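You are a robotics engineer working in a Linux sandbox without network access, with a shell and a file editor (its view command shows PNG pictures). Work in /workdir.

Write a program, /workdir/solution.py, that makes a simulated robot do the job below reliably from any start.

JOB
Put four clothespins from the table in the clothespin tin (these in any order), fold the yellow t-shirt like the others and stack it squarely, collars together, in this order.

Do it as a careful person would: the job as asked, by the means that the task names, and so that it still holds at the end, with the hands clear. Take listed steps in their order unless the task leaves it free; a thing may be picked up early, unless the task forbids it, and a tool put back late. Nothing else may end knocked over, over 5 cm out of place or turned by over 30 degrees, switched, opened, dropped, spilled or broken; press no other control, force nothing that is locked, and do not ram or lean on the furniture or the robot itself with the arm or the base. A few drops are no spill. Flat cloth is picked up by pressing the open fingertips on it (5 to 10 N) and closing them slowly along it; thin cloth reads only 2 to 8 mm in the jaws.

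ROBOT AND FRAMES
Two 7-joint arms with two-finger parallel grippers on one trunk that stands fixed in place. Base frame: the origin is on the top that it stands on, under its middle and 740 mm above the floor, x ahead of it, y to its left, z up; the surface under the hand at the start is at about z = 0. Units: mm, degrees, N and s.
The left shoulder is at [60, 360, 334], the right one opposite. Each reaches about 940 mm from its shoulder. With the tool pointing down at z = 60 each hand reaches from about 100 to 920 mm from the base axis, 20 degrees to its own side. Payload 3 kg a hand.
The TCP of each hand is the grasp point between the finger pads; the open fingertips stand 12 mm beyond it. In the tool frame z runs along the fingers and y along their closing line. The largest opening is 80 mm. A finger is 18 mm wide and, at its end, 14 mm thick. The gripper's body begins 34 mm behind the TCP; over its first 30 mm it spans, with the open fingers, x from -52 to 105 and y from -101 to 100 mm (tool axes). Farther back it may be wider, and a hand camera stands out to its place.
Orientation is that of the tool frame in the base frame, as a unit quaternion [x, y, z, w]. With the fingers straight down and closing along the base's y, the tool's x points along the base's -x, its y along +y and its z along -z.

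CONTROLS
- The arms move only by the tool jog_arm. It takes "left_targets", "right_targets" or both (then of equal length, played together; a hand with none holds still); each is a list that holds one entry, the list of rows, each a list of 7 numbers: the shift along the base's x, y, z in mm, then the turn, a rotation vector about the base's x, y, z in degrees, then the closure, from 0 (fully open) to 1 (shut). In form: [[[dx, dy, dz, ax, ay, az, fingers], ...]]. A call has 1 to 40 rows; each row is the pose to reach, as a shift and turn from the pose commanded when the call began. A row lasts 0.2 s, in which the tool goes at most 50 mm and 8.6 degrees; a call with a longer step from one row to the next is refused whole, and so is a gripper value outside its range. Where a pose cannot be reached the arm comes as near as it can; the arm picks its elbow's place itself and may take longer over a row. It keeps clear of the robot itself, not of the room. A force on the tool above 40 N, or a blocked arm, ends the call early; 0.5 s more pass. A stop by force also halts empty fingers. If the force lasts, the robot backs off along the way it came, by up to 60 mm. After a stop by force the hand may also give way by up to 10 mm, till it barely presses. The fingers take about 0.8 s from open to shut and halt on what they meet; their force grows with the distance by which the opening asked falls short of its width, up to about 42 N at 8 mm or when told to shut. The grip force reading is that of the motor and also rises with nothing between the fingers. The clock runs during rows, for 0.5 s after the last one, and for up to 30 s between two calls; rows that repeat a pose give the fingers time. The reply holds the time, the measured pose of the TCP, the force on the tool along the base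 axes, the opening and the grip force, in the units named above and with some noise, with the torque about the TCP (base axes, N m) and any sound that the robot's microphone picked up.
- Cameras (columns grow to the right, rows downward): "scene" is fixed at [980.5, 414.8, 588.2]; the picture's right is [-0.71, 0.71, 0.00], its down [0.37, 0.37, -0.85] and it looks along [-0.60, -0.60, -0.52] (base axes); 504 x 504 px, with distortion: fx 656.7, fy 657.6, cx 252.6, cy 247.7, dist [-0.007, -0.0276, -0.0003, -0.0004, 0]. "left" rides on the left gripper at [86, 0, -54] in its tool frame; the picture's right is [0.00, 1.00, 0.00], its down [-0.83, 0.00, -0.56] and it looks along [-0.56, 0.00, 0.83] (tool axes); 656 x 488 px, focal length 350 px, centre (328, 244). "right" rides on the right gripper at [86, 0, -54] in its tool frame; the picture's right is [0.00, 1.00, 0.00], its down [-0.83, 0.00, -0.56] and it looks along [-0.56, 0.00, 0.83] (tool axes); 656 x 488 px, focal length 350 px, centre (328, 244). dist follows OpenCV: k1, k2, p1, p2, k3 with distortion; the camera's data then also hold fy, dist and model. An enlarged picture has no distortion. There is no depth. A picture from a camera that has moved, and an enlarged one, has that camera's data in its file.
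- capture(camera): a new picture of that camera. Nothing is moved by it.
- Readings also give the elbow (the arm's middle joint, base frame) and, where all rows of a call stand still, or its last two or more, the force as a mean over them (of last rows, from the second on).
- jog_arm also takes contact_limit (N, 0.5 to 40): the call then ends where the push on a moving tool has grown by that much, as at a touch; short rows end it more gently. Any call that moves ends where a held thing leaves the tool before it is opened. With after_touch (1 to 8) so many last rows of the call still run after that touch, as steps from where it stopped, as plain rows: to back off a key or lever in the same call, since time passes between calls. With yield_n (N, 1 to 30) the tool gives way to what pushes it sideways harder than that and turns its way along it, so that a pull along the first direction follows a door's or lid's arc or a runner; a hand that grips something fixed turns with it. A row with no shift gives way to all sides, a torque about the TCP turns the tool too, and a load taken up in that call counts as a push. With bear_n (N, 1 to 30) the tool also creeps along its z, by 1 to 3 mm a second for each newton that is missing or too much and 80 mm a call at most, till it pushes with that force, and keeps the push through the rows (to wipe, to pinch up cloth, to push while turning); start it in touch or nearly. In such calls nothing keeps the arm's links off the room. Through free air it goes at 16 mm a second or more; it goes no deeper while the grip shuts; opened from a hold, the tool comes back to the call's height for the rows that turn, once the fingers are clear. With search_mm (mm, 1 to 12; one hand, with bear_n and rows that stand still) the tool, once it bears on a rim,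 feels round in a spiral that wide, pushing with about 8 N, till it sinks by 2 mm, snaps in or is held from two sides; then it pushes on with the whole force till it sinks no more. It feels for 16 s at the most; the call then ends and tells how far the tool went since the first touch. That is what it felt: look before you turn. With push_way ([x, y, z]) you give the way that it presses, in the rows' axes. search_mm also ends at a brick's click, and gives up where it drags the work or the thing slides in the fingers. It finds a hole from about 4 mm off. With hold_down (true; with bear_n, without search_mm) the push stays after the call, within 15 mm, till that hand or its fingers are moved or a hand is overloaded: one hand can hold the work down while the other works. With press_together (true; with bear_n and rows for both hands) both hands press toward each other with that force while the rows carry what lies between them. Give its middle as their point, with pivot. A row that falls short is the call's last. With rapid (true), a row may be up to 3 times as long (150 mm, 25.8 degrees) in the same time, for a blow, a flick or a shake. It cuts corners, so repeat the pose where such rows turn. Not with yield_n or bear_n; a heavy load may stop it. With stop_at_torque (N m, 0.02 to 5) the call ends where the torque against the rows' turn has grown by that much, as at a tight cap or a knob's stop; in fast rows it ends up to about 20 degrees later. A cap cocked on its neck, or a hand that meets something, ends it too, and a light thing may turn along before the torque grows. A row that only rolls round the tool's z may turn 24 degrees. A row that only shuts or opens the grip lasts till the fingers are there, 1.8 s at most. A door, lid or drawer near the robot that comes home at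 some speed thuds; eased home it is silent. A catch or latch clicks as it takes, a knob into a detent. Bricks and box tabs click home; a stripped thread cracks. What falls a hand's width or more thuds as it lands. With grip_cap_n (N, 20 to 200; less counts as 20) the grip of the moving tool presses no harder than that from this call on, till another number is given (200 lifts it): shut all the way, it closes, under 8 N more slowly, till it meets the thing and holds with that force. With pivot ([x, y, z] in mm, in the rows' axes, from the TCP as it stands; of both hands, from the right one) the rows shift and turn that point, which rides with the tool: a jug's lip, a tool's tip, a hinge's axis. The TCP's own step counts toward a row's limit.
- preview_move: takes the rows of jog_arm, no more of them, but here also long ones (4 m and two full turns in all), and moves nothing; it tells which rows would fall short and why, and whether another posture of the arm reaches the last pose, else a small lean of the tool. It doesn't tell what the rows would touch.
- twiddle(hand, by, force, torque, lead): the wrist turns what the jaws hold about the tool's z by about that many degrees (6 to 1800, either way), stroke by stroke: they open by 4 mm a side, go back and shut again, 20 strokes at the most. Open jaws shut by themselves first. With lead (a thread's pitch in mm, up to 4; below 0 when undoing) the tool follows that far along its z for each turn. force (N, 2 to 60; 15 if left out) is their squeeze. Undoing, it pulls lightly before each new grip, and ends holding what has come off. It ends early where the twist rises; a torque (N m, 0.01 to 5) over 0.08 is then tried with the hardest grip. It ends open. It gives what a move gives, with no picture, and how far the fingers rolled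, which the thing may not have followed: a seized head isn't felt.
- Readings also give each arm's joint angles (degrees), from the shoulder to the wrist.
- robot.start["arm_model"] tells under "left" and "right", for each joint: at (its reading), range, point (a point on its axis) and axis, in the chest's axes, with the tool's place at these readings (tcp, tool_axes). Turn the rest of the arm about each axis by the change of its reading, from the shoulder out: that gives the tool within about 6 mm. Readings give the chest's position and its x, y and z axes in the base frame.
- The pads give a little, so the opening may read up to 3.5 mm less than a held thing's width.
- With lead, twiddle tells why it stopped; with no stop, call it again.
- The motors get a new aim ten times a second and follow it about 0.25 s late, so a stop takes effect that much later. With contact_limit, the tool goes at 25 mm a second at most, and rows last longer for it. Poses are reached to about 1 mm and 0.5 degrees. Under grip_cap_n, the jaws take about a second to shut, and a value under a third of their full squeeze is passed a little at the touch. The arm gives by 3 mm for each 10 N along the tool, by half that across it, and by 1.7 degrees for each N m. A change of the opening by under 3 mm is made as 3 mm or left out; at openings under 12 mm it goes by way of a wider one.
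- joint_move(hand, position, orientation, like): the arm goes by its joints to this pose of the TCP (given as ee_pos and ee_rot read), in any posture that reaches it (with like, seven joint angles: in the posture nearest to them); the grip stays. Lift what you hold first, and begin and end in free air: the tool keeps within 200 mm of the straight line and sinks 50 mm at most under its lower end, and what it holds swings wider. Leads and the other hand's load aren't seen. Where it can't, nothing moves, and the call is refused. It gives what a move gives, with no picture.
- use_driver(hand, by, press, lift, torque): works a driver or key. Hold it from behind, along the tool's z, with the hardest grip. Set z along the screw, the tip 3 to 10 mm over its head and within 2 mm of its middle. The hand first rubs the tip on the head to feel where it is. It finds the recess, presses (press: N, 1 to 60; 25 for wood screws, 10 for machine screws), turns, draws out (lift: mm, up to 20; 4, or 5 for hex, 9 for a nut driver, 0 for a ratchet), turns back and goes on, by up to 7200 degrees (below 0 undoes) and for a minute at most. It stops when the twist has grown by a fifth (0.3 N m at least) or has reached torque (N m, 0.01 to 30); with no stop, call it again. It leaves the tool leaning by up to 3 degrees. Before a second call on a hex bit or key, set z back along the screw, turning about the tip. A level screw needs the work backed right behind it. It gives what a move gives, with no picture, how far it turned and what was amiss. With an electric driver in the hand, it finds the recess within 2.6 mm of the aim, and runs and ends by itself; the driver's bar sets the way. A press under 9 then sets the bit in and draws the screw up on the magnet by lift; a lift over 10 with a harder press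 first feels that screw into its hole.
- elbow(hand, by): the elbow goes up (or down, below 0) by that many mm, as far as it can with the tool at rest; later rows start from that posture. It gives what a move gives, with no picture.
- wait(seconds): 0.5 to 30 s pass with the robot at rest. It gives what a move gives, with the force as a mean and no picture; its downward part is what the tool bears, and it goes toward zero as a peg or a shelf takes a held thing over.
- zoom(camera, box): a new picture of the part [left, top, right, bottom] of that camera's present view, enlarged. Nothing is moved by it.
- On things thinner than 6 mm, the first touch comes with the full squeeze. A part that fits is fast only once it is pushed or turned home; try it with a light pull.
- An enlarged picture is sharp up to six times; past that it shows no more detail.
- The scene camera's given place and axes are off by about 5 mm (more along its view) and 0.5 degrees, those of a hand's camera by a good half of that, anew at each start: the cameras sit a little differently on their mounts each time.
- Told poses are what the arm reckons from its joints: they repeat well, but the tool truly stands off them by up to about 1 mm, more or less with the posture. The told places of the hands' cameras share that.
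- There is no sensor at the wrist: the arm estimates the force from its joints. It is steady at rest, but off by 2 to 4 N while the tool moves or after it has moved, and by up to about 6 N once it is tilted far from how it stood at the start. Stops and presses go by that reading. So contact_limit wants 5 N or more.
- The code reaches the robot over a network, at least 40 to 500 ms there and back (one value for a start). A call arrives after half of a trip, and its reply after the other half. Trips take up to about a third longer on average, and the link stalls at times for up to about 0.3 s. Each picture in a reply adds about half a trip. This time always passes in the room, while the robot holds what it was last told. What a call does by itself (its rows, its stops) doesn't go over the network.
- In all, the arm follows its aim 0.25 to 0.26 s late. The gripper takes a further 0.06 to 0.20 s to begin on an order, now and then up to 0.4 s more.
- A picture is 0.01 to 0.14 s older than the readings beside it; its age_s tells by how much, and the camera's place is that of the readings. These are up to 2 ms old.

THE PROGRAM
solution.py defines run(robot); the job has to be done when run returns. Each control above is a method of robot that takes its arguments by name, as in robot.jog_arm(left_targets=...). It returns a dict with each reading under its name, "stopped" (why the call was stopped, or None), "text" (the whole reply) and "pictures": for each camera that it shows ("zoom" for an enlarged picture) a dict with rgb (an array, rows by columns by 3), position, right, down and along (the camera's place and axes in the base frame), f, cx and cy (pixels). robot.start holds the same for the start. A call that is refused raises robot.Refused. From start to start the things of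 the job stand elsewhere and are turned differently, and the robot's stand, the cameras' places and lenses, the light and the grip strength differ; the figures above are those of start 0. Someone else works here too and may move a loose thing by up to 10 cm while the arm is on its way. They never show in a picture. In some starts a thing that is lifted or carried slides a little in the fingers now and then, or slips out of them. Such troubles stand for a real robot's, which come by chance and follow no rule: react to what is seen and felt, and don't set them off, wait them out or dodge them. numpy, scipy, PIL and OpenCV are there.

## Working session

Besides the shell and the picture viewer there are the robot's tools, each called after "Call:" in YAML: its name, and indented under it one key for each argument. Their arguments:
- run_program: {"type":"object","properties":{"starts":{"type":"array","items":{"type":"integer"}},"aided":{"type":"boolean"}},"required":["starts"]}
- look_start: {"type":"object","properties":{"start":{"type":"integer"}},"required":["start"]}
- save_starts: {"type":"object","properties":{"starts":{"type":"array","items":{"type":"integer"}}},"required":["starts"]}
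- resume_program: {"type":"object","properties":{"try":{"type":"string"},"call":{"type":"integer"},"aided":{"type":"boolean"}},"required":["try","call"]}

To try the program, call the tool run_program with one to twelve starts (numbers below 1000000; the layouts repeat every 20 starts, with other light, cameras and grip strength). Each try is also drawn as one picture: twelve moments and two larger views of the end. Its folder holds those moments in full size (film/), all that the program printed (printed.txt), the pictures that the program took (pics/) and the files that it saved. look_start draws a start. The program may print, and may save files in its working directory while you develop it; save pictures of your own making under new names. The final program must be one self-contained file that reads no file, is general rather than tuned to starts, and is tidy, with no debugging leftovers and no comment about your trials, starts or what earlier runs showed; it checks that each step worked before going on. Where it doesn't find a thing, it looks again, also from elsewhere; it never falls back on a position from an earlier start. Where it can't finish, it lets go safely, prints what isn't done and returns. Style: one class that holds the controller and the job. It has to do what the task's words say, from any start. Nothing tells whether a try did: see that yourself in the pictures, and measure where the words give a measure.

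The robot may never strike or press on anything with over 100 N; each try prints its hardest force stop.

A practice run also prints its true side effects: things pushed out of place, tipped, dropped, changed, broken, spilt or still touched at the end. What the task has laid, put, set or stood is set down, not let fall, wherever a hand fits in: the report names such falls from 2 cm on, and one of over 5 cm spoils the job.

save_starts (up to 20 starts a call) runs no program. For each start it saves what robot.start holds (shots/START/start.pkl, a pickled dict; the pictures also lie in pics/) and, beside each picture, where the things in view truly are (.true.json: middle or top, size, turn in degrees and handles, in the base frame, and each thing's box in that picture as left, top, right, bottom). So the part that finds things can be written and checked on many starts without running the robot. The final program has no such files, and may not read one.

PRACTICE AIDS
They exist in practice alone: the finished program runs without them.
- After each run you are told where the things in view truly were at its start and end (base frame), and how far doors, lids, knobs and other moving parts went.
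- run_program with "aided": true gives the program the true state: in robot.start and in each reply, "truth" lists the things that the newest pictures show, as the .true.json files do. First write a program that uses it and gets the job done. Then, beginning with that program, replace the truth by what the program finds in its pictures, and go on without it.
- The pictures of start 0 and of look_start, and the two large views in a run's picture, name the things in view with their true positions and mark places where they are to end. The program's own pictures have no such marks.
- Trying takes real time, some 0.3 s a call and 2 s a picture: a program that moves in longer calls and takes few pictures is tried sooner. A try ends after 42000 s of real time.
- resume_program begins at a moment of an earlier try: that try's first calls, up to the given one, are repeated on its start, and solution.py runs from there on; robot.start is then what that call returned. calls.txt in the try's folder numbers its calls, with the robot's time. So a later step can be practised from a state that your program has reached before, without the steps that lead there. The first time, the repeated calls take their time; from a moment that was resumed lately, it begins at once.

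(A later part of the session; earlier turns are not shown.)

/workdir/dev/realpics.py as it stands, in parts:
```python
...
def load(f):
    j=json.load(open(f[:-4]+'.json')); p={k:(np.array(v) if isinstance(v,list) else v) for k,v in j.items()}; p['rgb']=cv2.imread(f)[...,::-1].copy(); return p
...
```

```bash
cd /workdir; for r in 82 83 88 93; do echo == $r; grep -v "^#" runs/013_start$r/printed.txt | cut -c1-110 | grep -v "^SHIRT up False"; done; grep -h "bear_n" runs/013_start*/printed.txt | grep -i "stop\|force" | cut -c1-420
```

```text
== 82
SHIRT up True rect [496. 178.] 222 [164. 240.] 0.77
HEM (array([411., 169.]), np.float64(34.0)) -0.14 [ 268.  245. 1141.] area 30320
SHIRT up True rect [578.  44.] 180 [200. 300.] 0.78
SHIRT up True rect [557. -14.] 187 [191. 360.] 0.87
SHIRT up True rect [562.  13.] 175 [179. 360.] 0.76
SHIRT up True rect [572.   2.] 180 [253. 498.] 0.67
SHIRT up True rect [506.  -4.] 169 [303. 405.] 0.57
HEM (array([ 471., -198.]), np.float64(85.0)) 0.57 [180. 117. 157.] area 70120
SHIRT up True rect [551. -12.] 182 [163. 368.] 0.8
SHIRT up True rect [589.  20.] 179 [249. 480.] 0.63
Spreading the shirt: a move fell short: stopped in row 3 (right hand): the held thing left the tool; the comma
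SHIRT up True rect [584.  24.] 182 [251. 452.] 0.63
HEM (array([ 561., -113.]), np.float64(56.0)) 0.58 [158.  91. 149.] area 71572
SHIRT up True rect [580.  14.] 171 [217. 354.] 0.73
SHIRT up True rect [556.   2.] 176 [178. 392.] 0.89
SHIRT up True rect [481.  23.] 175 [354. 466.] 0.67
HEM (array([315.,   8.]), np.float64(1.0)) 1.08 [86.  6. 20.] area 110656
HEM (array([267.,  -2.]), np.float64(2.0)) 1.06 [19.  7. 12.] area 131024
REACH 94 [ 99. 101.  98.  99.  98. 100.  99.  98.  98.  97.  96.  96.  95.  96.  95.  95.  94.  95.]
REACH 92 [ 97.  98.  99.  99.  98.  99.  97.  96.  97.  98.  98.  99. 100. 100.  99.  99.  98.  99.]
SHIRT up True rect [326.   0.] 180 [228. 204.] 0.93
PILE [561. 448.] 194
PILE [610.   2.] 180
SHIRT up True rect [326.   0.] 180 [228. 204.] 0.92
SHIRT up True rect [611.  -1.] 180 [218. 214.] 0.94
STACK (array([ 1., -3.]), np.float64(0.0))
Folding the shirt: the shirt does not lie squarely on the pile
SHIRT up True rect [610.  -4.] 180 [224. 220.] 0.93
SHIRT up True rect [336.  -4.] 167 [200. 197.] 0.81
PILE [629.   2.] 180
PILE [613. 236.] 186
PILE [569. 446.] 188
SHIRT up True rect [327.  -8.] 167 [212. 211.] 0.81
HEM (array([239.,  67.]), np.float64(-14.0)) -0.05 [ 225.  123. 1198.] area 36120
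SHIRT up True rect [572.  37.] 180 [176. 306.] 0.8
SHIRT up True rect [559.  -8.] 171 [160. 370.] 0.78
SHIRT up True rect [499.  11.] 195 [356. 381.] 0.7
HEM (array([339., -58.]), np.float64(17.0)) 0.64 [112.  86.  57.] area 94200
HEM (array([647., -39.]), np.float64(165.0)) 1.11 [ 6.  4. 12.] area 138568
OUT OF TIME
== 83
SHIRT up True rect [505. 171.] 222 [190. 243.] 0.76
HEM (array([590., 181.]), np.float64(-153.0)) -0.08 [ 253.  177. 1147.] area 35104
SHIRT up True rect [566. -29.] 197 [217. 342.] 0.7
SHIRT up True rect [549.  -2.] 181 [314. 508.] 0.64
HEM (array([330.,  12.]), np.float64(5.0)) 1.08 [93.  4. 19.] area 108128
HEM (array([272.,   6.]), np.float64(-3.0)) 1.04 [-0.  7.  6.] area 143180
REACH 94 [92. 93. 94. 93. 92. 91. 92. 91. 92. 92. 92. 92. 91. 92. 91. 92. 91. 90.]
REACH 97 [ 99. 100. 100. 101. 102. 101. 100. 101. 100.  99.  98.  97.  96.  95.  96.  97.  98.  97.]
Folding the shirt: a move fell short: stopped in row 4 (right hand): the held thing left the tool; the command
HEM (array([262., -53.]), np.float64(-7.0)) 0.2 [  -4.  126. 1429.] area 80172
SHIRT up True rect [572.  68.] 196 [158. 286.] 0.78
SHIRT up True rect [552. -21.] 181 [225. 340.] 0.75
SHIRT up True rect [550.  15.] 171 [195. 372.] 0.8
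SHIRT up True rect [539.   4.] 181 [313. 502.] 0.64
HEM (array([325.,  11.]), np.float64(6.0)) 1.11 [90.  5. 21.] area 107944
HEM (array([279.,   5.]), np.float64(-1.0)) 1.1 [10.  5.  7.] area 135404
REACH 94 [ 91.  94.  96.  96.  97.  97.  99. 100. 100. 100. 101. 101. 101. 102. 100. 100.  99.  95.]
REACH 90 [95. 95. 92. 92. 90. 89. 91. 89. 88. 86. 86. 85. 85. 84. 86. 86. 87. 85.]
SHIRT up True rect [335.  34.] 181 [237. 247.] 0.82
Folding the shirt: it is not folded like the others
SHIRT up True rect [336.  32.] 180 [236. 252.] 0.84
HEM (array([299., -92.]), np.float64(88.0)) 0.27 [ 195.   81. 1209.] area 49784
SHIRT up True rect [558.   7.] 183 [165. 378.] 0.88
SHIRT up True rect [580.   9.] 171 [294. 518.] 0.61
HEM (array([327.,   0.]), np.float64(-3.0)) 1.09 [102.   4.  23.] area 107152
HEM (array([277.,   6.]), np.float64(1.0)) 1.08 [6. 2. 8.] area 137488
REACH 94 [91. 91. 93. 92. 94. 94. 93. 93. 93. 92. 92. 92. 91. 91. 91. 90. 90. 88.]
REACH 97 [97. 97. 97. 98. 98. 98. 99. 97. 97. 96. 94. 92. 91. 91. 92. 92. 92. 91.]
Folding the shirt: a move fell short: stopped in row 3 (right hand): the held thing left the tool; the command
HEM (array([262., -47.]), np.float64(-4.0)) 0.22 [   9.  124. 1416.] area 78100
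HEM (array([325.,   4.]), np.float64(-6.0)) 1.1 [89.  5. 22.] area 108588
HEM (array([277.,   1.]), np.float64(0.0)) 1.11 [4. 2. 5.] area 134248
REACH 94 [91. 95. 97. 97. 97. 97. 97. 97. 97. 97. 97. 95. 95. 95. 95. 93. 93. 91.]
REACH 93 [97. 95. 97. 97. 99. 99. 99. 97. 97. 95. 95. 91. 91. 91. 91. 89. 89. 89.]
SHIRT up True rect [346.  12.] 180 [228. 224.] 0.86
Folding the shirt: it is not folded like the others
SHIRT up True rect [345.  14.] 177 [233. 228.] 0.85
HEM (array([ 301., -100.]), np.float64(87.0)) 0.19 [ 205.   93. 1204.] area 45232
SHIRT up True rect [562.  67.] 172 [157. 260.] 0.81
SHIRT up True rect [573. -45.] 190 [236. 298.] 0.76
OUT OF TIME
== 88
Clothespins: a move fell short: stopped in row 2 (right hand): the force on the tool passed its limit at 65 N 
HEM (array([593., 182.]), np.float64(-138.0)) -0.22 [ 267.  209. 1156.] area 27764
HEM (array([503., 222.]), np.float64(-100.0)) 0.53 [200. 126. 166.] area 68608
SHIRT up True rect [471.  -6.] 171 [373. 328.] 0.81
HEM (array([297.,  23.]), np.float64(0.0)) 0.78 [ 65.  38. 151.] area 99080
Spreading the shirt: a move fell short: stopped in row 1 (right hand): the force on the tool passed its limit 
SHIRT up True rect [474. -13.] 174 [372. 353.] 0.79
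HEM (array([298.,  23.]), np.float64(-1.0)) 0.84 [69. 39. 23.] area 103348
Spreading the shirt: the cloth is not in the fingers
SHIRT up True rect [472. -12.] 174 [378. 353.] 0.78
HEM (array([290.,  19.]), np.float64(0.0)) 0.86 [62. 34. 23.] area 104720
Spreading the shirt: the cloth is not in the fingers
SHIRT up True rect [ 452. -109.] 186 [182. 313.] 0.72
HEM (array([ 366., -108.]), np.float64(0.0)) 0.11 [256. 115.  29.] area 40920
SHIRT up True rect [542.  16.] 183 [160. 359.] 0.83
SHIRT up True rect [560. -28.] 178 [196. 325.] 0.8
SHIRT up True rect [483.   4.] 181 [324. 504.] 0.67
HEM (array([321.,   9.]), np.float64(1.0)) 1.09 [95.  5. 18.] area 109344
HEM (array([270.,   5.]), np.float64(2.0)) 1.05 [19. 11. 11.] area 130604
REACH 94 [ 88.  95.  99. 102. 103. 105. 108. 109. 109. 110. 109. 108. 108. 109. 108. 108. 107. 104.]
REACH 81 [76. 77. 78. 78. 79. 80. 83. 83. 82. 83. 81. 82. 81. 83. 84. 85. 87. 88.]
SHIRT up True rect [304.  16.] 186 [241. 197.] 0.92
PILE [553. 572.] 161
PILE [596.  53.] 186
SHIRT up True rect [304.  16.] 186 [241. 197.] 0.91
SHIRT up True rect [596.  61.] 187 [237. 207.] 0.89
STACK (array([1., 8.]), np.float64(-0.7365932464599609))
SHIRT up True rect [596.  62.] 187 [237. 208.] 0.89
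PILE [596.  54.] 186
SHIRT up True rect [565. 258.] 189 [238. 208.] 0.89
PILE [566. 251.] 188
SHIRT up True rect [547. 511.] 172 [241. 209.] 0.89
PILE [545. 504.] 171
SHIRT up True rect [559. 581.] 158 [242. 210.] 0.88
PILE [555. 574.] 158
END 848.4
== 93
SHIRT up True rect [492. 159.] 222 [164. 237.] 0.78
HEM (array([576., 177.]), np.float64(-141.0)) -0.15 [ 272. 1156. 1137.] area 30092
SHIRT up True rect [585.  79.] 196 [193. 293.] 0.75
SHIRT up True rect [565. -23.] 185 [210. 345.] 0.74
SHIRT up True rect [568.   3.] 182 [222. 370.] 0.82
SHIRT up True rect [556. -20.] 181 [274. 510.] 0.63
HEM (array([310.,  26.]), np.float64(-8.0)) 1.1 [81.  8. 34.] area 113268
HEM (array([268.,  -6.]), np.float64(2.0)) 1.09 [-3.  6. 14.] area 138832
REACH 94 [87. 86. 87. 87. 88. 90. 89. 88. 89. 89. 88. 87. 88. 88. 87. 89. 88. 85.]
REACH 101 [107. 106. 105. 105. 106. 105. 104. 104. 105. 104. 104. 105. 104. 104. 105. 106. 105. 103.]
SHIRT up True rect [344. -17.] 176 [234. 250.] 0.81
Folding the shirt: it is not folded like the others
SHIRT up True rect [342. -19.] 176 [237. 254.] 0.81
HEM (array([457., -59.]), np.float64(-180.0)) 0.23 [ 196.   96. 1208.] area 48816
SHIRT up True rect [558.  11.] 180 [204. 358.] 0.74
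Spreading the shirt: the cloth is not in the fingers
HEM (array([528., 246.]), np.float64(-90.0)) -0.22 [ 272.  189. 1152.] area 27320
SHIRT up True rect [567. -14.] 188 [164. 376.] 0.8
SHIRT up True rect [599.   0.] 180 [211. 504.] 0.54
HEM (array([517., 214.]), np.float64(-105.0)) 1.05 [19.  8. 18.] area 130388
HEM (array([273.,  -9.]), np.float64(2.0)) 1.03 [6. 8. 9.] area 135088
REACH 94 [ 85.  86.  89.  90.  92.  93.  92.  94.  95.  96.  98.  97.  98.  99.  99. 102. 103. 103.]
REACH 93 [92. 96. 95. 96. 98. 99. 98. 99. 99. 98. 97. 96. 96. 97. 96. 96. 97. 98.]
SHIRT up True rect [334. -10.] 182 [225. 215.] 0.92
Folding the shirt: it is not folded like the others
SHIRT up True rect [333. -12.] 181 [229. 219.] 0.92
HEM (array([376., 100.]), np.float64(-90.0)) 0.22 [ 202.   91. 1211.] area 46196
Spreading the shirt: the cloth is not in the fingers
SHIRT up True rect [334.  -9.] 180 [228. 222.] 0.91
HEM (array([382., 102.]), np.float64(-90.0)) 0.22 [ 203.   99. 1211.] area 46176
HEM (array([322.,   9.]), np.float64(-4.0)) 1.09 [95.  5. 23.] area 107432
HEM (array([272.,   2.]), np.float64(2.0)) 1.11 [1. 3. 9.] area 133120
REACH 94 [89. 90. 92. 93. 92. 94. 95. 94. 95. 95. 96. 95. 95. 96. 95. 95. 96. 95.]
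REACH 94 [93. 94. 97. 97. 96. 97. 97. 96. 95. 94. 94. 93. 92. 92. 91. 92. 92. 91.]
SHIRT up True rect [337.  -5.] 185 [235. 219.] 0.85
Folding the shirt: it is not folded like the others
SHIRT up True rect [337.  -7.] 186 [237. 224.] 0.85
HEM (array([295.,  98.]), np.float64(-87.0)) 0.2 [ 211.   91. 1193.] area 45260
OUT OF TIME
#163 pinch jog_arm real223 t=447.0 8r {'bear_n': 8} L[338. 149.  15.] w4.1 F[-1.  0. 10.] j[ 19.  19.  12. 155. -47.  17. -13.] R[ 337. -137.   16.] w3.2 F[-1.  2.  8.] j[ 23.  19.  10. 154. -43.  16. -15.] stopped in row 8 (right hand): the force on the tool passed its limit at 51 N (the readings are from after the stop); the commanded pose is now the measured one stops so far: 1, the hardest at 51 N | stopped in ro
#172 pinch jog_arm real135 t=476.8 8r {'bear_n': 8} L[620.  26.  14.] w5.2 F[ 1. -2.  7.] j[  -1.   54.   35.   99.  -44.   42. -131.] R[344.  64.  16.] w4.6 F[-2.  0.  6.] j[ 26.  35.  27. 129. -67.  27. 118.]  stops so far: 1, the hardest at 51 N
#181 pinch jog_arm real107 t=513.2 8r {'bear_n': 8} L[602. 159.  16.] w4.1 F[-2.  3.  8.] j[ 14.  37.   5. 119.  -6.  24.  26.] R[285. 143.  17.] w3.2 F[-2.  2.  8.] j[ 37.  38.  26. 123. -37.  26.  90.]  stops so far: 1, the hardest at 51 N
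#188 pinch jog_arm real91 t=531.4 8r {'bear_n': 8} L[ 295. -131.   14.] w3.2 F[ 0. -4.  7.] j[ 45.  35.  17. 125. -25.  23.  84.] R[ 578. -184.   17.] w3.8 F[ 0. -2. 11.] j[  8.  34.   9. 125. -13.  22.  26.]  stops so far: 1, the hardest at 51 N
#195 pinch jog_arm real117 t=550.6 11r {'bear_n': 8} L[632.  84.  16.] w3.2 F[ 2. -1.  6.] j[ 12.  44.  14. 105. -18.  32. -50.] R[641. -62.  17.] w2.6 F[2. 1. 7.] j[ 19.  46.   9. 101. -12.  34. -59.]  stops so far: 1, the hardest at 51 N
#216 pinch jog_arm real113 t=616.0 11r {'bear_n': 8} L[411.  72.  21.] w6.1 F[ 3. -1.  8.] j[ 21.  26.  14. 143. -26.  13. -33.] R[408. -72.  25.] w7.5 F[1. 1. 7.] j[ 28.  24.   9. 144. -16.  12. -38.]  stops so far: 1, the hardest at 51 N
#230 pinch jog_arm real141 t=652.1 11r {'bear_n': 8} L[686.   6.  58.] w2.3 F[0. 0. 8.] j[ -2.  61.  43.  81. -46.  55. -38.]  stops so far: 1, the hardest at 51 N
#261 pinch jog_arm real230 t=749.3 8r {'bear_n': 8} L[296.  82.  16.] w6.4 F[-0. -0.  8.] j[ 23.  22.  15. 155. -53.   7.  -1.]  stops so far: 1, the hardest at 51 N
#265 pinch jog_arm real232 t=769.7 8r {'bear_n': 8} R[520. -93.  16.] w4.6 F[-0.  2.  8.] j[ 21.  33.   8. 128. -12.  20. -51.]  stops so far: 1, the hardest at 51 N
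#270 pinch jog_arm real271 t=790.7 8r {'bear_n': 8} L[546. 159.  14.] w4.1 F[ 2. -1.  8.] j[-12.  38.  29. 127. -44.  25. -37.]  stops so far: 1, the hardest at 51 N
#280 pinch jog_arm real151 t=822.8 8r {'bear_n': 8} L[406.  15.  16.] w2.0 F[1. 0. 8.] j[ 42.  30.  -2. 141. -30.  -4.  26.] R[ 674. -237.   17.] w4.3 F[-0.  1.  8.] j[   0.   43.   11.  108.  -14.   30. -116.]  stops so far: 1, the hardest at 51 N
#289 pinch jog_arm real151 t=853.1 8r {'bear_n': 8} L[317.  87.  16.] w3.8 F[-1.  0.  6.] j[ 32.  24.  16. 162.  14. -18. -23.] R[ 476. -146.   15.] w3.2 F[-4. -1. 17.] j[ 12.  28.  11. 140. -23.  14. -80.]  stops so far: 1, the hardest at 51 N
#298 pinch jog_arm real138 t=887.7 8r {'bear_n': 8} L[646.  -8.  15.] w3.2 F[ 1. -3.  8.] j[  17.   53.   18.   89.  -21.   40. -149.] R[344.  66.  16.] w4.9 F[-1.  2.  8.] j[ 35.  33.  18. 130. -59.  24. 119.]  stops so far: 1, the hardest at 51 N
#306 pinch jog_arm real316 t=920.5 8r {'bear_n': 8} L[660. 102.  14.] w3.8 F[-0. -0.  8.] j[  6.  48.  18. 100. -23.  36. -67.] R[ 591. -164.   15.] w4.9 F[-2.  1.  9.] j[ 15.  36.   5. 121.  -7.  23. -51.]  stops so far: 1, the hardest at 51 N
#237 pinch jog_arm real196 t=627.3 8r {'bear_n': 8} L[356. 132.  16.] w3.5 F[1. 0. 2.] j[ 22.  21.  10. 152. -44.  13. -20.] R[ 334. -147.   17.] w4.6 F[2. 0. 1.] j[ 19.  19.  13. 155. -46.  17.  -8.] stopped in row 8 (right hand): the force on the tool passed its limit at 53 N (the readings are from after the stop); the commanded pose is now the measured one stops so far: 1, the hardest at 53 N | stopped in row 8 (r
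#245 pinch jog_arm real72 t=656.0 8r {'bear_n': 8} L[619. 186.  16.] w4.8 F[1. 2. 9.] j[  9.  38.   8. 117. -11.  25.  26.] R[298. 143.  15.] w3.0 F[0. 3. 8.] j[ 39.  38.  23. 122. -32.  26.  86.]  stops so far: 1, the hardest at 53 N
#252 pinch jog_arm real57 t=672.9 8r {'bear_n': 8} L[ 302. -133.   14.] w3.5 F[ 0. -2.  7.] j[ 40.  37.  20. 123. -30.  24.  86.] R[ 590. -203.   14.] w3.5 F[ 1. -1.  7.] j[ 11.  34.   5. 124.  -8.  21.  21.]  stops so far: 1, the hardest at 53 N
#259 pinch jog_arm real90 t=690.9 11r {'bear_n': 8} L[663.  86.  16.] w4.1 F[2. 0. 8.] j[  4.  50.  22.  97. -27.  38. -50.] R[662. -58.  16.] w0.0 F[4. 2. 8.] j[ 21.  48.   6.  95.  -8.  37. -58.]  stops so far: 1, the hardest at 53 N
#262 pinch jog_arm real115 t=698.3 11r {'bear_n': 8} L[657.  86.  16.] w2.3 F[ 3. -1.  8.] j[  4.  49.  21.  99. -27.  37. -50.] R[656. -59.  17.] w1.8 F[2. 1. 7.] j[ 21.  48.   7.  97.  -9.  36. -57.]  stops so far: 1, the hardest at 53 N
#273 pinch jog_arm real271 t=724.9 8r {'bear_n': 8} L[525.  84.  16.] w2.5 F[-1.  1. 10.] j[ -5.  40.  32. 124. -44.  29. -30.]  stops so far: 1, the hardest at 53 N
#277 pinch jog_arm real61 t=739.0 8r {'bear_n': 8} R[469.  -7.  16.] w3.9 F[3. 0. 7.] j[ 30.  34.   9. 126. -15.  21. -39.]  stops so far: 1, the hardest at 53 N
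#282 pinch jog_arm real169 t=760.3 8r {'bear_n': 8} L[535. 167.  15.] w4.4 F[-1.  1.  8.] j[-18.  38.  34. 128. -49.  27. -34.]  stops so far: 1, the hardest at 53 N
#292 pinch jog_arm real265 t=793.0 8r {'bear_n': 8} L[680. 223.  15.] w5.1 F[1. 0. 7.] j[ -5.  46.  18. 104. -24.  34. -95.] R[ 458. -118.   16.] w3.9 F[2. 2. 9.] j[ 17.  28.  13. 147.   4.  -5. -34.]  stops so far: 1, the hardest at 53 N
#302 pinch jog_arm real79 t=822.6 8r {'bear_n': 8} L[363. 137.  15.] w3.9 F[ 0. -1. 10.] j[ 21.  21.   9. 152. -44.  12. -24.] R[ 333. -138.   16.] w3.7 F[ 3. -1.  8.] j[ 20.  20.  14. 154. -45.  18.  -7.]  stops so far: 1, the hardest at 53 N
#310 pinch jog_arm real58 t=846.7 8r {'bear_n': 8} L[619. 182.  16.] w2.5 F[0. 2. 8.] j[  9.  38.   8. 117. -10.  26.  25.] R[300. 138.  15.] w3.0 F[-0.  4.  7.] j[ 38.  38.  23. 122. -34.  26.  88.]  stops so far: 1, the hardest at 53 N
#317 pinch jog_arm real161 t=863.3 8r {'bear_n': 8} L[ 299. -139.   14.] w3.0 F[ 0. -2.  6.] j[ 41.  37.  20. 122. -29.  25.  84.] R[ 613. -178.   16.] w4.6 F[ 2. -2. 10.] j[ 12.  37.   6. 118.  -8.  25.  24.]  stops so far: 1, the hardest at 53 N
#324 pinch jog_arm real156 t=880.9 11r {'bear_n': 8} L[665.  77.  16.] w5.3 F[2. 1. 8.] j[  6.  50.  20.  96. -25.  38. -51.] R[663. -69.  17.] w0.0 F[3. 0. 8.] j[ 19.  48.   7.  96.  -9.  36. -58.]  stops so far: 1, the hardest at 53 N
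#327 pinch jog_arm real142 t=888.3 11r {'bear_n': 8} L[659.  77.  16.] w3.5 F[ 2. -1.  7.] j[  6.  49.  20.  98. -25.  37. -50.] R[658. -68.  17.] w2.8 F[4. 0. 6.] j[ 18.  47.   8.  98. -10.  36. -57.]  stops so far: 1, the hardest at 53 N
#339 pinch jog_arm real158 t=915.1 8r {'bear_n': 8} L[394. 105.  15.] w4.1 F[-0.  0.  6.] j[ 13.  25.  16. 147. -36.  11. -26.]  stops so far: 1, the hardest at 53 N
#343 pinch jog_arm real153 t=928.7 8r {'bear_n': 8} R[581. -44.  18.] w4.8 F[2. 1. 8.] j[ 25.  40.   6. 112.  -8.  28. -53.]  stops so far: 1, the hardest at 53 N
#348 pinch jog_arm real217 t=948.9 8r {'bear_n': 8} L[643.  95.  16.] w5.3 F[-1.  0. 10.] j[ -2.  49.  28. 102. -36.  37. -43.]  stops so far: 1, the hardest at 53 N
#66 pinch jog_arm real454 t=121.7 8r {'bear_n': 8} L[491. 248.  16.] w4.8 F[-2.  0.  7.] j[  4.  25.   7. 145. -16.  11. -64.]  stops so far: 1, the hardest at 65 N
#70 pinch jog_arm real225 t=136.0 8r {'bear_n': 8} R[587. -62.  17.] w4.8 F[ 1. -1.  8.] j[ 19.  40.  10. 112. -14.  28. -51.]  stops so far: 1, the hardest at 65 N
#75 pinch jog_arm real346 t=156.6 8r {'bear_n': 8} L[590. 122.  15.] w3.7 F[-0. -1.  8.] j[  3.  40.  19. 117. -27.  28. -47.]  stops so far: 1, the hardest at 65 N
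#80 pinch jog_arm real118 t=172.5 8r {'bear_n': 8} R[ 566. -174.   15.] w4.8 F[1. 0. 5.] j[  8.  34.  11. 126. -16.  21. -58.]  stops so far: 1, the hardest at 65 N
#90 pinch jog_arm real298 t=202.7 8r {'bear_n': 8} L[512.  28.  15.] w4.8 F[0. 1. 9.] j[ 23.  36.  11. 129.  -9.   5. -18.] R[ 676. -231.   17.] w6.1 F[ 2. -2.  8.] j[   1.   43.   11.  107.  -15.   30. -100.]  stops so far: 1, the hardest at 65 N
#100 pinch jog_arm real83 t=229.8 8r {'bear_n': 8} L[377. 224.  15.] w4.1 F[-0.  0.  9.] j[ 16.  19.  -0. 161. -28.  -0. -46.]  stops so far: 1, the hardest at 65 N
#104 pinch jog_arm real245 t=248.7 8r {'bear_n': 8} R[ 565. -167.   18.] w6.5 F[ 1. -1.  8.] j[  4.  34.  15. 126. -23.  22. -53.]  stops so far: 1, the hardest at 65 N
#109 pinch jog_arm real273 t=271.2 8r {'bear_n': 8} L[582. 145.  15.] w4.8 F[1. 0. 8.] j[ -4.  39.  24. 120. -35.  27. -44.]  stops so far: 1, the hardest at 65 N
#114 pinch jog_arm real118 t=288.1 8r {'bear_n': 8} R[ 580. -162.   16.] w5.1 F[ 0. -0.  7.] j[ -2.  37.  20. 122. -30.  25. -49.]  stops so far: 1, the hardest at 65 N
#125 pinch jog_arm real227 t=322.9 8r {'bear_n': 8} L[506. -14.  15.] w4.1 F[ 1. -1.  8.] j[ 28.  37.   9. 125. -14.   7.  -7.] R[ 669. -246.   18.] w6.5 F[-2. -1.  8.] j[   7.   41.    3.  110.   -4.   29. -111.]  stops so far: 1, the hardest at 65 N
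#134 pinch jog_arm real192 t=354.4 8r {'bear_n': 8} L[329. 163.  15.] w3.7 F[-1.  0. 10.] j[  7.  20.  21. 156. -58.  19.  -6.] R[ 325. -105.   15.] w4.1 F[ 0. -1.  3.] j[ 26.  21.  12. 153. -41.  14. -12.]  stops so far: 1, the hardest at 65 N
#145 pinch jog_arm real39 t=374.4 8r {'bear_n': 8} L[325. 162.  15.] w28.9 F[-0. -1.  2.] j[ 18.  18.  11. 157. -54.  15.  -8.] R[ 319. -111.   16.] w28.9 F[ 0. -3. -1.] j[  6.  23.  29. 152. -58.  22.   1.] stopped in row 4 (right hand): the force on the tool passed its limit at 63 N (the readings are from after the stop); the commanded pose is now the measured one stops so far: 3, the hardest at 65 N | stopped in r
#156 pinch jog_arm real54 t=399.8 8r {'bear_n': 8} L[322. 163.  15.] w24.1 F[-2. -0.  3.] j[ 11.  19.  18. 157. -58.  18.  -6.] R[ 316. -111.   15.] w23.8 F[ 0. -4.  7.] j[  2.  24.  33. 152. -60.  23.   4.] stopped in row 5 (right hand): the force on the tool passed its limit at 62 N (the readings are from after the stop); the commanded pose is now the measured one stops so far: 4, the hardest at 65 N | stopped in r
#170 pinch jog_arm real90 t=432.9 8r {'bear_n': 8} L[434.  24.  14.] w3.7 F[-2. -1.  7.] j[  6.  36.  30. 131. -45.  24. -16.]  stops so far: 4, the hardest at 65 N
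#174 pinch jog_arm real299 t=451.2 8r {'bear_n': 8} R[ 586. -139.   16.] w3.4 F[-0. -3.  8.] j[ 17.  36.   5. 120.  -8.  24. -62.]  stops so far: 4, the hardest at 65 N
#179 pinch jog_arm real78 t=467.3 8r {'bear_n': 8} L[514. 114.  15.] w3.7 F[-0. -2.  7.] j[-11.  39.  34. 128. -50.  27. -27.]  stops so far: 4, the hardest at 65 N
#184 pinch jog_arm real315 t=488.6 8r {'bear_n': 8} R[ 638. -137.   15.] w4.1 F[-1. -2.  8.] j[ 12.  42.   9. 109. -12.  30. -61.]  stops so far: 4, the hardest at 65 N
#194 pinch jog_arm real289 t=522.0 8r {'bear_n': 8} L[426. 120.  16.] w4.4 F[-1.  0.  8.] j[ 20.  26.  13. 151.  11.  -8. -33.] R[ 682. -225.   14.] w4.8 F[-0. -1.  9.] j[   1.   44.   11.  105.  -15.   32. -104.]  stops so far: 4, the hardest at 65 N
#203 pinch jog_arm real243 t=550.9 8r {'bear_n': 8} L[340. 150.  16.] w4.4 F[-0. -1.  4.] j[ 21.  19.  10. 155. -47.  17. -12.] R[ 345. -130.   15.] w4.1 F[2. 0. 3.] j[  9.  22.  22. 152. -54.  18.  -8.]  stops so far: 4, the hardest at 65 N
#212 pinch jog_arm real123 t=582.5 8r {'bear_n': 8} L[615.   6.  15.] w4.8 F[-0. -0.  8.] j[   2.   54.   33.   97.  -41.   42. -136.] R[344.  66.  15.] w4.1 F[-5. -7. 20.] j[-86. -36. 150. 134.  23.  13.  59.]  stops so far: 4, the hardest at 65 N
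#222 pinch jog_arm real72 t=617.1 8r {'bear_n': 8} L[551. 200.  16.] w4.1 F[-0.  2.  8.] j[ 12.  31.   5. 131.  -7.  18.  25.] R[288. 144.  16.] w3.7 F[-2. -1.  8.] j[ 43.  37.  20. 123. -30.  25.  85.]  stops so far: 4, the hardest at 65 N
#229 pinch jog_arm real73 t=635.9 8r {'bear_n': 8} L[ 298. -130.   14.] w3.1 F[-0. -4.  7.] j[ 45.  35.  16. 125. -25.  23.  84.] R[ 602. -144.   16.] w5.1 F[-2. -4.  8.] j[ 19.  37.   3. 118.  -4.  25.  22.]  stops so far: 4, the hardest at 65 N
#236 pinch jog_arm real89 t=653.4 11r {'bear_n': 8} L[645. 102.  16.] w3.1 F[ 2. -1.  7.] j[  4.  46.  20. 104. -26.  34. -52.] R[641. -42.  16.] w4.8 F[ 4. -3. 10.] j[ 24.  47.   4.  99.  -5.  34. -56.]  stops so far: 4, the hardest at 65 N
#258 pinch jog_arm real103 t=721.3 11r {'bear_n': 8} L[387.  94.  22.] w8.2 F[ 3. -2.  7.] j[ 24.  23.  10. 149. -21.  10. -27.] R[410. -49.  20.] w7.8 F[ 4. -2.  8.] j[ 33.  26.   6. 141. -11.  13. -49.]  stops so far: 4, the hardest at 65 N
#238 pinch jog_arm real60 t=713.2 8r {'bear_n': 8} L[370.  76.  22.] w17.1 F[-0. -1.  3.] j[ 16.  24.  18. 147. -40.  12. -18.] stopped in row 6 (left hand): the held thing left the tool; the commanded pose is now the measured one stopped in row 6 (left hand): the held thing left the tool; the commanded pose is now the measured one
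#278 pinch jog_arm real466 t=852.5 8r {'bear_n': 8} L[361. 146.  16.] w4.1 F[0. 0. 5.] j[ 20.  20.   9. 153. -45.  14. -24.] R[ 332. -134.   16.] w3.5 F[ 0. -1.  3.] j[ 19.  20.  14. 154. -45.  17.  -7.] stopped in row 8 (right hand): the force on the tool passed its limit at 49 N (the readings are from after the stop); the commanded pose is now the measured one stops so far: 1, the hardest at 49 N | stopped in row 8
#286 pinch jog_arm real119 t=879.1 8r {'bear_n': 8} L[615. 188.  17.] w4.3 F[-1.  1. 10.] j[  9.  37.   8. 118. -11.  25.  27.] R[290. 144.  14.] w2.9 F[-0.  3.  8.] j[ 40.  38.  22. 122. -32.  26.  85.]  stops so far: 1, the hardest at 49 N
#293 pinch jog_arm real76 t=896.5 8r {'bear_n': 8} L[ 300. -137.   14.] w2.9 F[ 0. -4.  7.] j[ 40.  37.  21. 123. -31.  25.  88.] R[ 625. -149.   16.] w4.1 F[ 2. -2.  7.] j[ 16.  40.   4. 113.  -5.  27.  22.]  stops so far: 1, the hardest at 49 N
#300 pinch jog_arm real84 t=914.5 11r {'bear_n': 8} L[671.  91.  17.] w4.1 F[1. 1. 8.] j[  4.  50.  22.  96. -28.  39. -53.] R[662. -55.  16.] w2.9 F[3. 0. 7.] j[ 22.  48.   6.  95.  -7.  36. -55.]  stops so far: 1, the hardest at 49 N
#313 pinch jog_arm real347 t=956.0 8r {'bear_n': 8} L[405.  82.  21.] w4.6 F[ 2. -2.  8.] j[ 25.  24.  10. 145. -20.  11. -36.]  stops so far: 1, the hardest at 49 N
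```

```bash
cd /workdir; grep -n "def pinch_pair" -A18 dev/job_v3.py; python3 - <<'E'
import re,glob
for run in sorted(glob.glob('runs/01[23]_*')):
    L=[l for l in open(run+'/printed.txt') if l.startswith('#')]
    for i,l in enumerate(L):
        if 'bear_n' in l and ' L[' in l and ' R[' in l:
            R=[float(v) for v in re.search(r' R\[([^\]]*)',l).group(1).split()]
            if R[0]<380 and R[1]<-60:
                j=lambda l:re.findall(r'j\[([^\]]*)',l)
                f=lambda s:' '.join(s.replace('.','').split())
                print(run[5:],l.split()[0],'R',R[:2],'before',f(j(L[i-1])[1]),'| after',f(j(l)[1]),'| L',f(j(l)[0]),'STOP' if 'passed its' in l else '')
E
python3 - <<'E'
import re,collections
for r in ('96','93'):
    c=collections.Counter(); s=collections.Counter(); t=0
    for l in open(f'/workdir/runs/013_start{r}/printed.txt'):
        if l.startswith('#'):
            k=l.split()[1]+('_bear' if 'bear_n' in l else ''); c[k]+=int(re.search(r'real(\d+)',l).group(1))
            m=re.search(r't=([\d.]+)',l)
            if m: s[k]+=float(m.group(1))-t; t=float(m.group(1))
    print(r,sum(c.values()),[(k,v,round(s[k])) for k,v in c.most_common()])
E
```

```text
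636:    def pinch_pair(self, left, right, **how):
637-        """Pinch a spot with each hand, the fingers closing across the line between them.
638-
639-        A hand leans to make room for the other arm over it, or to reach far.
640-        """
641-        heading = self.nearest(self.heading(left - right), 90, 360)
642-        spots = {}
643-        for hand, at, other in (('left', left, right), ('right', right, left)):
644-            reach = np.linalg.norm(at - SHOULDER[:2] * (1, SIDE[hand]))
645-            pitch = -12 if other[0] - at[0] > 150 else np.clip((reach - 765) / 3, 0, 12)
646-            spots[hand] = at, heading - 90 - 90 * SIDE[hand], pitch
647-        return self.pinch(spots, **how)
648-
649-    def take(self, one, other, slant=None):
650-        """Pinch two spots, the left hand the one that lies farther along a slant.
651-
652-        With no slant given, where one spot lies behind the other the arm from across takes it.
653-        """
654-        slant = slant or (-0.3 * np.sign(one[1] + other[1]), 1)
012_start60 #95 R [330.0, -110.0] before 26 20 9 156 -36 5 -23 | after 29 21 6 156 -38 4 -21 | L 29 19 -3 162 -48 -1 -13 
012_start60 #151 R [301.0, -138.0] before 28 18 3 162 -48 1 -11 | after 33 19 -2 161 -50 -1 -8 | L 34 19 -2 162 -42 -1 -17 
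012_start61 #92 R [333.0, -146.0] before 30 18 2 161 -23 1 -35 | after 31 19 1 161 -24 0 -35 | L 30 20 2 159 -32 2 -26 
012_start64 #95 R [365.0, -129.0] before 28 20 4 156 -20 5 -44 | after 29 21 4 155 -20 4 -44 | L 31 19 0 161 -26 -0 -26 
012_start64 #168 R [333.0, -147.0] before 30 18 1 161 -26 1 -29 | after 31 19 0 161 -27 0 -29 | L 28 21 4 157 -30 3 -31 
012_start67 #96 R [338.0, -130.0] before 28 19 4 158 -30 3 -24 | after 30 20 2 158 -31 2 -23 | L 24 20 4 157 -30 3 -35 
012_start67 #104 R [299.0, -135.0] before 35 17 -1 163 -38 -0 -18 | after 37 19 -4 162 -39 -2 -16 | L 36 19 -4 162 -46 -1 -12 
012_start67 #114 R [293.0, -140.0] before 33 17 -1 163 -45 -0 -15 | after 37 18 -4 163 -46 -2 -13 | L 26 20 5 160 -66 2 8 
012_start69 #92 R [323.0, -155.0] before 31 17 -0 163 -27 -0 -30 | after 34 18 -2 163 -28 -2 -29 | L 30 20 4 158 -31 2 -27 
012_start69 #115 R [303.0, -135.0] before 36 17 -1 164 -30 -1 -22 | after 37 18 -2 163 -30 -1 -22 | L 28 19 2 160 -45 2 -18 
012_start72 #132 R [341.0, -125.0] before 16 20 14 156 -46 7 -15 | after 17 22 12 155 -48 6 -15 | L 28 19 0 160 -32 1 -29 
012_start72 #223 R [328.0, -140.0] before 14 20 13 158 -55 5 -6 | after 16 21 10 157 -58 4 -4 | L 28 20 3 158 -31 2 -31 
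013_start82 #163 R [337.0, -137.0] before 23 19 11 155 -42 16 -15 | after 23 19 10 154 -43 16 -15 | L 19 19 12 155 -47 17 -13 STOP
013_start83 #107 R [371.0, -116.0] before 20 21 12 151 -37 11 -30 | after 21 22 10 151 -38 10 -29 | L 19 19 12 155 -45 17 -8 
013_start83 #174 R [364.0, -123.0] before 14 22 17 151 -46 14 -22 | after 15 22 15 151 -47 13 -21 | L 16 19 15 155 -48 18 -6 
013_start83 #237 R [334.0, -147.0] before 18 18 14 155 -44 18 -10 | after 19 19 13 155 -46 17 -8 | L 22 21 10 152 -44 13 -20 STOP
013_start83 #302 R [333.0, -138.0] before 19 19 15 154 -43 19 -8 | after 20 20 14 154 -45 18 -7 | L 21 21 9 152 -44 12 -24 
013_start88 #134 R [325.0, -105.0] before 25 19 13 153 -39 16 -13 | after 26 21 12 153 -41 14 -12 | L 7 20 21 156 -58 19 -6 
013_start88 #145 R [319.0, -111.0] before 5 22 31 152 -55 23 -1 | after 6 23 29 152 -58 22 1 | L 18 18 11 157 -54 15 -8 STOP
013_start88 #156 R [316.0, -111.0] before 1 24 35 152 -58 24 1 | after 2 24 33 152 -60 23 4 | L 11 19 18 157 -58 18 -6 STOP
013_start88 #203 R [345.0, -130.0] before 8 21 24 152 -53 19 -9 | after 9 22 22 152 -54 18 -8 | L 21 19 10 155 -47 17 -12 
013_start93 #93 R [314.0, -113.0] before 22 19 17 154 -40 19 -5 | after 23 20 15 154 -43 18 -4 | L 6 21 22 154 -60 20 -13 
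013_start93 #278 R [332.0, -134.0] before 19 19 15 154 -44 18 -8 | after 19 20 14 154 -45 17 -7 | L 20 20 9 153 -45 14 -24 STOP
013_start96 #88 R [321.0, -144.0] before 22 18 12 157 -44 17 -8 | after 22 18 12 156 -45 16 -8 | L 23 20 10 153 -45 14 -18 
96 6817 [('pinch_bear', 1699, 46), ('push_pile', 878, 74), ('release', 769, 30), ('lay_strip', 765, 15), ('pinch', 670, 43), ('hang', 380, 13), ('lay', 368, 14), ('fold_over', 256, 11), ('slide_on_pile', 204, 4), ('hold_longest', 144, 7), ('hover_at_tin', 141, 31), ('withdraw', 135, 44), ('take_pin', 104, 27), ('slide_tin', 92, 21), ('overview', 82, 22), ('put_pin', 63, 14), ('look_at_pile', 42, 13), ('survey_pins', 25, 7)]
93 20390 [('pinch_bear', 7052, 197), ('lay_strip', 2695, 85), ('pinch', 2208, 165), ('release', 2052, 70), ('hang', 1825, 57), ('lay', 1683, 56), ('fold_over', 940, 31), ('let_go', 672, 25), ('withdraw', 401, 90), ('overview', 301, 71), ('hold_longest', 182, 27), ('hover_at_tin', 132, 27), ('take_pin', 110, 27), ('put_pin', 62, 15), ('slide_tin', 56, 9), ('survey_pins', 19, 5)]
```

```bash
cd /workdir; for r in runs/012_*; do echo == $r; grep -v "^#" $r/printed.txt | grep -v "^SHIRT\|^HEM\|^REACH\|^PILE" | cut -c1-200; done; grep -h -o "| .*" runs/01[23]_*/printed.txt | sed 's/[0-9.]\+/N/g' | cut -c1-150 | sort | uniq -c | sort -rn | head -20; python3 - <<'E'
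import pickle
s=pickle.load(open('/workdir/shots/0/start.pkl','rb'))
m=s['arm_model']['right']
print(m if not isinstance(m,dict) else {k:v for k,v in m.items()})
E
cat dev/arm.py | head -80
```

```text
== runs/012_start60
Folding the shirt: a move fell short: stopped in row 18 (left hand): the force on the tool passed its limit at 40 N (the readings are from after the stop); the commanded pose is now the measured one
OUT OF TIME
== runs/012_start61
Folding the shirt: the fingers missed the end of the shirt
Not done: folding and stacking the shirt (a move fell short: stopped in row 18 (right hand): the force on the tool passed its limit at 40 N (the readings are from after the stop); the commanded pose i
END 410.8
== runs/012_start64
Folding the shirt: the fingers missed the end of the shirt
STACK (array([-7., -2.]), np.float64(0.2724025249481201))
Folding the shirt: the shirt does not lie squarely on the pile
Not done: folding and stacking the shirt (a move fell short: stopped in row 22 (left hand): the force on the tool passed its limit at 40 N (the readings are from after the stop); the commanded pose is
END 678.5
== runs/012_start67
Spreading the shirt: a move fell short: stopped in row 1 (left hand): the force on the tool passed its limit at 47 N (the readings are from after the stop); the commanded pose is now the measured one
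STACK (array([ 2., 11.]), np.float64(0.7898175716400146))
Folding the shirt: the shirt does not lie squarely on the pile
Not done: folding and stacking the shirt (the pile is not in view).
Not done: putting the pile back (the pile is not in view).
END 491.9
== runs/012_start69
Folding the shirt: the cloth is not in the fingers
Folding the shirt: a move fell short: stopped in row 18 (left hand): the force on the tool passed its limit at 40 N (the readings are from after the stop); the commanded pose is now the measured one
Not done: folding and stacking the shirt (a move fell short: stopped in row 15 (left hand): the force on the tool passed its limit at 40 N (the readings are from after the stop); the commanded pose is
Not done: putting the pile back (a move fell short: stopped in row 9 (left hand): the force on the tool passed its limit at 40 N (the readings are from after the stop); the commanded pose is now the m
END 445.7
== runs/012_start72
Spreading the shirt: the cloth is not in the fingers
Spreading the shirt: the ends of the shirt were not found
OUT OF TIME
     10 | stopped in row N (left hand): the force on the tool changed by as much as was asked; the commanded pose now lies on the row's line, as far along as 
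      9 | stopped in row N (right hand): the force on the tool passed its limit at N N (the readings are from after the stop); the commanded pose is now the m
      6 | stopped in row N (left hand): the force on the tool passed its limit at N N (the readings are from after the stop); the commanded pose is now the me
      4 | stopped in row N (right hand): the force on the tool changed by as much as was asked; the commanded pose now lies on the row's line, as far along as
      2 | stops so far: N, the hardest at N N
      1 | stopped in row N (right hand): the held thing left the tool; the commanded pose is now the measured one
{'at': [5.47, -8.21, 3.64, 129.09, 0.61, 59.11, 8.77], 'range': [[-164.0, 164.0], [-99.0, 99.0], [-164.0, 164.0], [6.0, 174.0], [-164.0, 164.0], [-33.0, 179.0], [-209.0, 119.0]], 'point': [[60.0, -360.0, 0.0], [60.0, -360.0, 0.0], [15.1, -364.3, 312.8], [95.7, -351.3, 324.6], [463.1, -293.9, 198.2], [463.1, -293.9, 198.2], [550.1, -280.4, 91.2]], 'axis': [[0.0, 0.0, 1.0], [-0.0953, 0.9955, 0.0], [-0.1421, -0.0136, 0.9898], [-0.1576, 0.9875, -0.0091], [0.8481, 0.1306, -0.5135], [-0.1522, 0.9884, 0.0001], [-0.0001, 0.0001, -1.0]], 'slides': [False, False, False, False, False, False, False], 'tcp': [550.1, -280.4, -8.8], 'tool_axes': [[-1.0, 0.0004, 0.0001], [0.0004, 1.0, 0.0001], [-0.0001, 0.0001, -1.0]]}
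import numpy as np
SIDE={'left':1,'right':-1}
def nrm(v): return v/np.maximum(np.linalg.norm(v,axis=-1,keepdims=True),1e-9)
def dot(a,b): return (a*b).sum(-1,keepdims=True)
HAND_BALLS=np.array([[0,-68,-66,40],[0,-23,-66,40],[0,23,-66,40],[0,68,-66,40],[-32,0,-58,26],[88,0,-58,26],[55,0,-85,22],[0,0,-12,26],[0,0,-120,52],[0,0,-165,56],[0,0,-215,56],[0,0,-245,50]],float)
def arm(hand,p,R):
    """p (n,3), R (n,3,3) -> balls (n,k,4), slack (n,) of reach/joint limits (>0 ok)"""
    S=np.array([60,360*SIDE[hand],333.]); z=R[:,:,2]; P7=p-207*z; up=np.array([0,0,1.])
    u=nrm((P7-S)*[1,1,0])
    for _ in range(4):
        W=P7-88*u; d=np.linalg.norm(W-S,axis=1,keepdims=True); e=(W-S)/d
        n=nrm(np.cross(up,e)); v=np.cross(e,n)
        a=(326.6**2-392.8**2+d*d)/(2*d); E=S+a*e+np.sqrt(np.maximum(326.6**2-a*a,0))*v
        f=nrm(W-E); f=0.978*f+0.21*np.cross(n,f)
        k=np.cross(f,z); k=nrm(k*np.sign(dot(k,n))+0.1*n); u=nrm(np.cross(z,k))
    j6=np.degrees(np.arctan2(dot(np.cross(f,z),k),dot(f,z)))[:,0]
    yaw=np.degrees(np.arctan2(dot(R[:,:,0],k),dot(-R[:,:,0],u)))[:,0]
    j7=(-yaw*SIDE[hand]+209+0)%360-209
    slack=np.min([d[:,0]-215,705-d[:,0],3*(j6+25),3*(170-j6),3*(112-j7),3*(j7+200)],axis=0)
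    pts=[S*[1,1,0.25]+0*p,S*[1,1,0.62]+0*p,S+0*p,(S+E)/2,E,E*.75+W*.25,(E+W)/2,E*.25+W*.75,W]
    rad=[95,80,95,75,85,70,65,75,75]
    B=np.concatenate([np.stack(pts,1),p[:,None]+np.einsum('nij,kj->nki',R,HAND_BALLS[:,:3])],1)
    return np.concatenate([B,np.broadcast_to(np.r_[rad,HAND_BALLS[:,3]][None,:,None],B.shape[:2]+(1,))],2),slack,dict(E=E,j6=j6,j7=j7,d=d[:,0])
def gap(A,B):
    D=np.linalg.norm(A[:,:,None,:3]-B[:,None,:,:3],axis=-1)-A[:,:,None,3]-B[:,None,:,3]
    return D.min((1,2))
```

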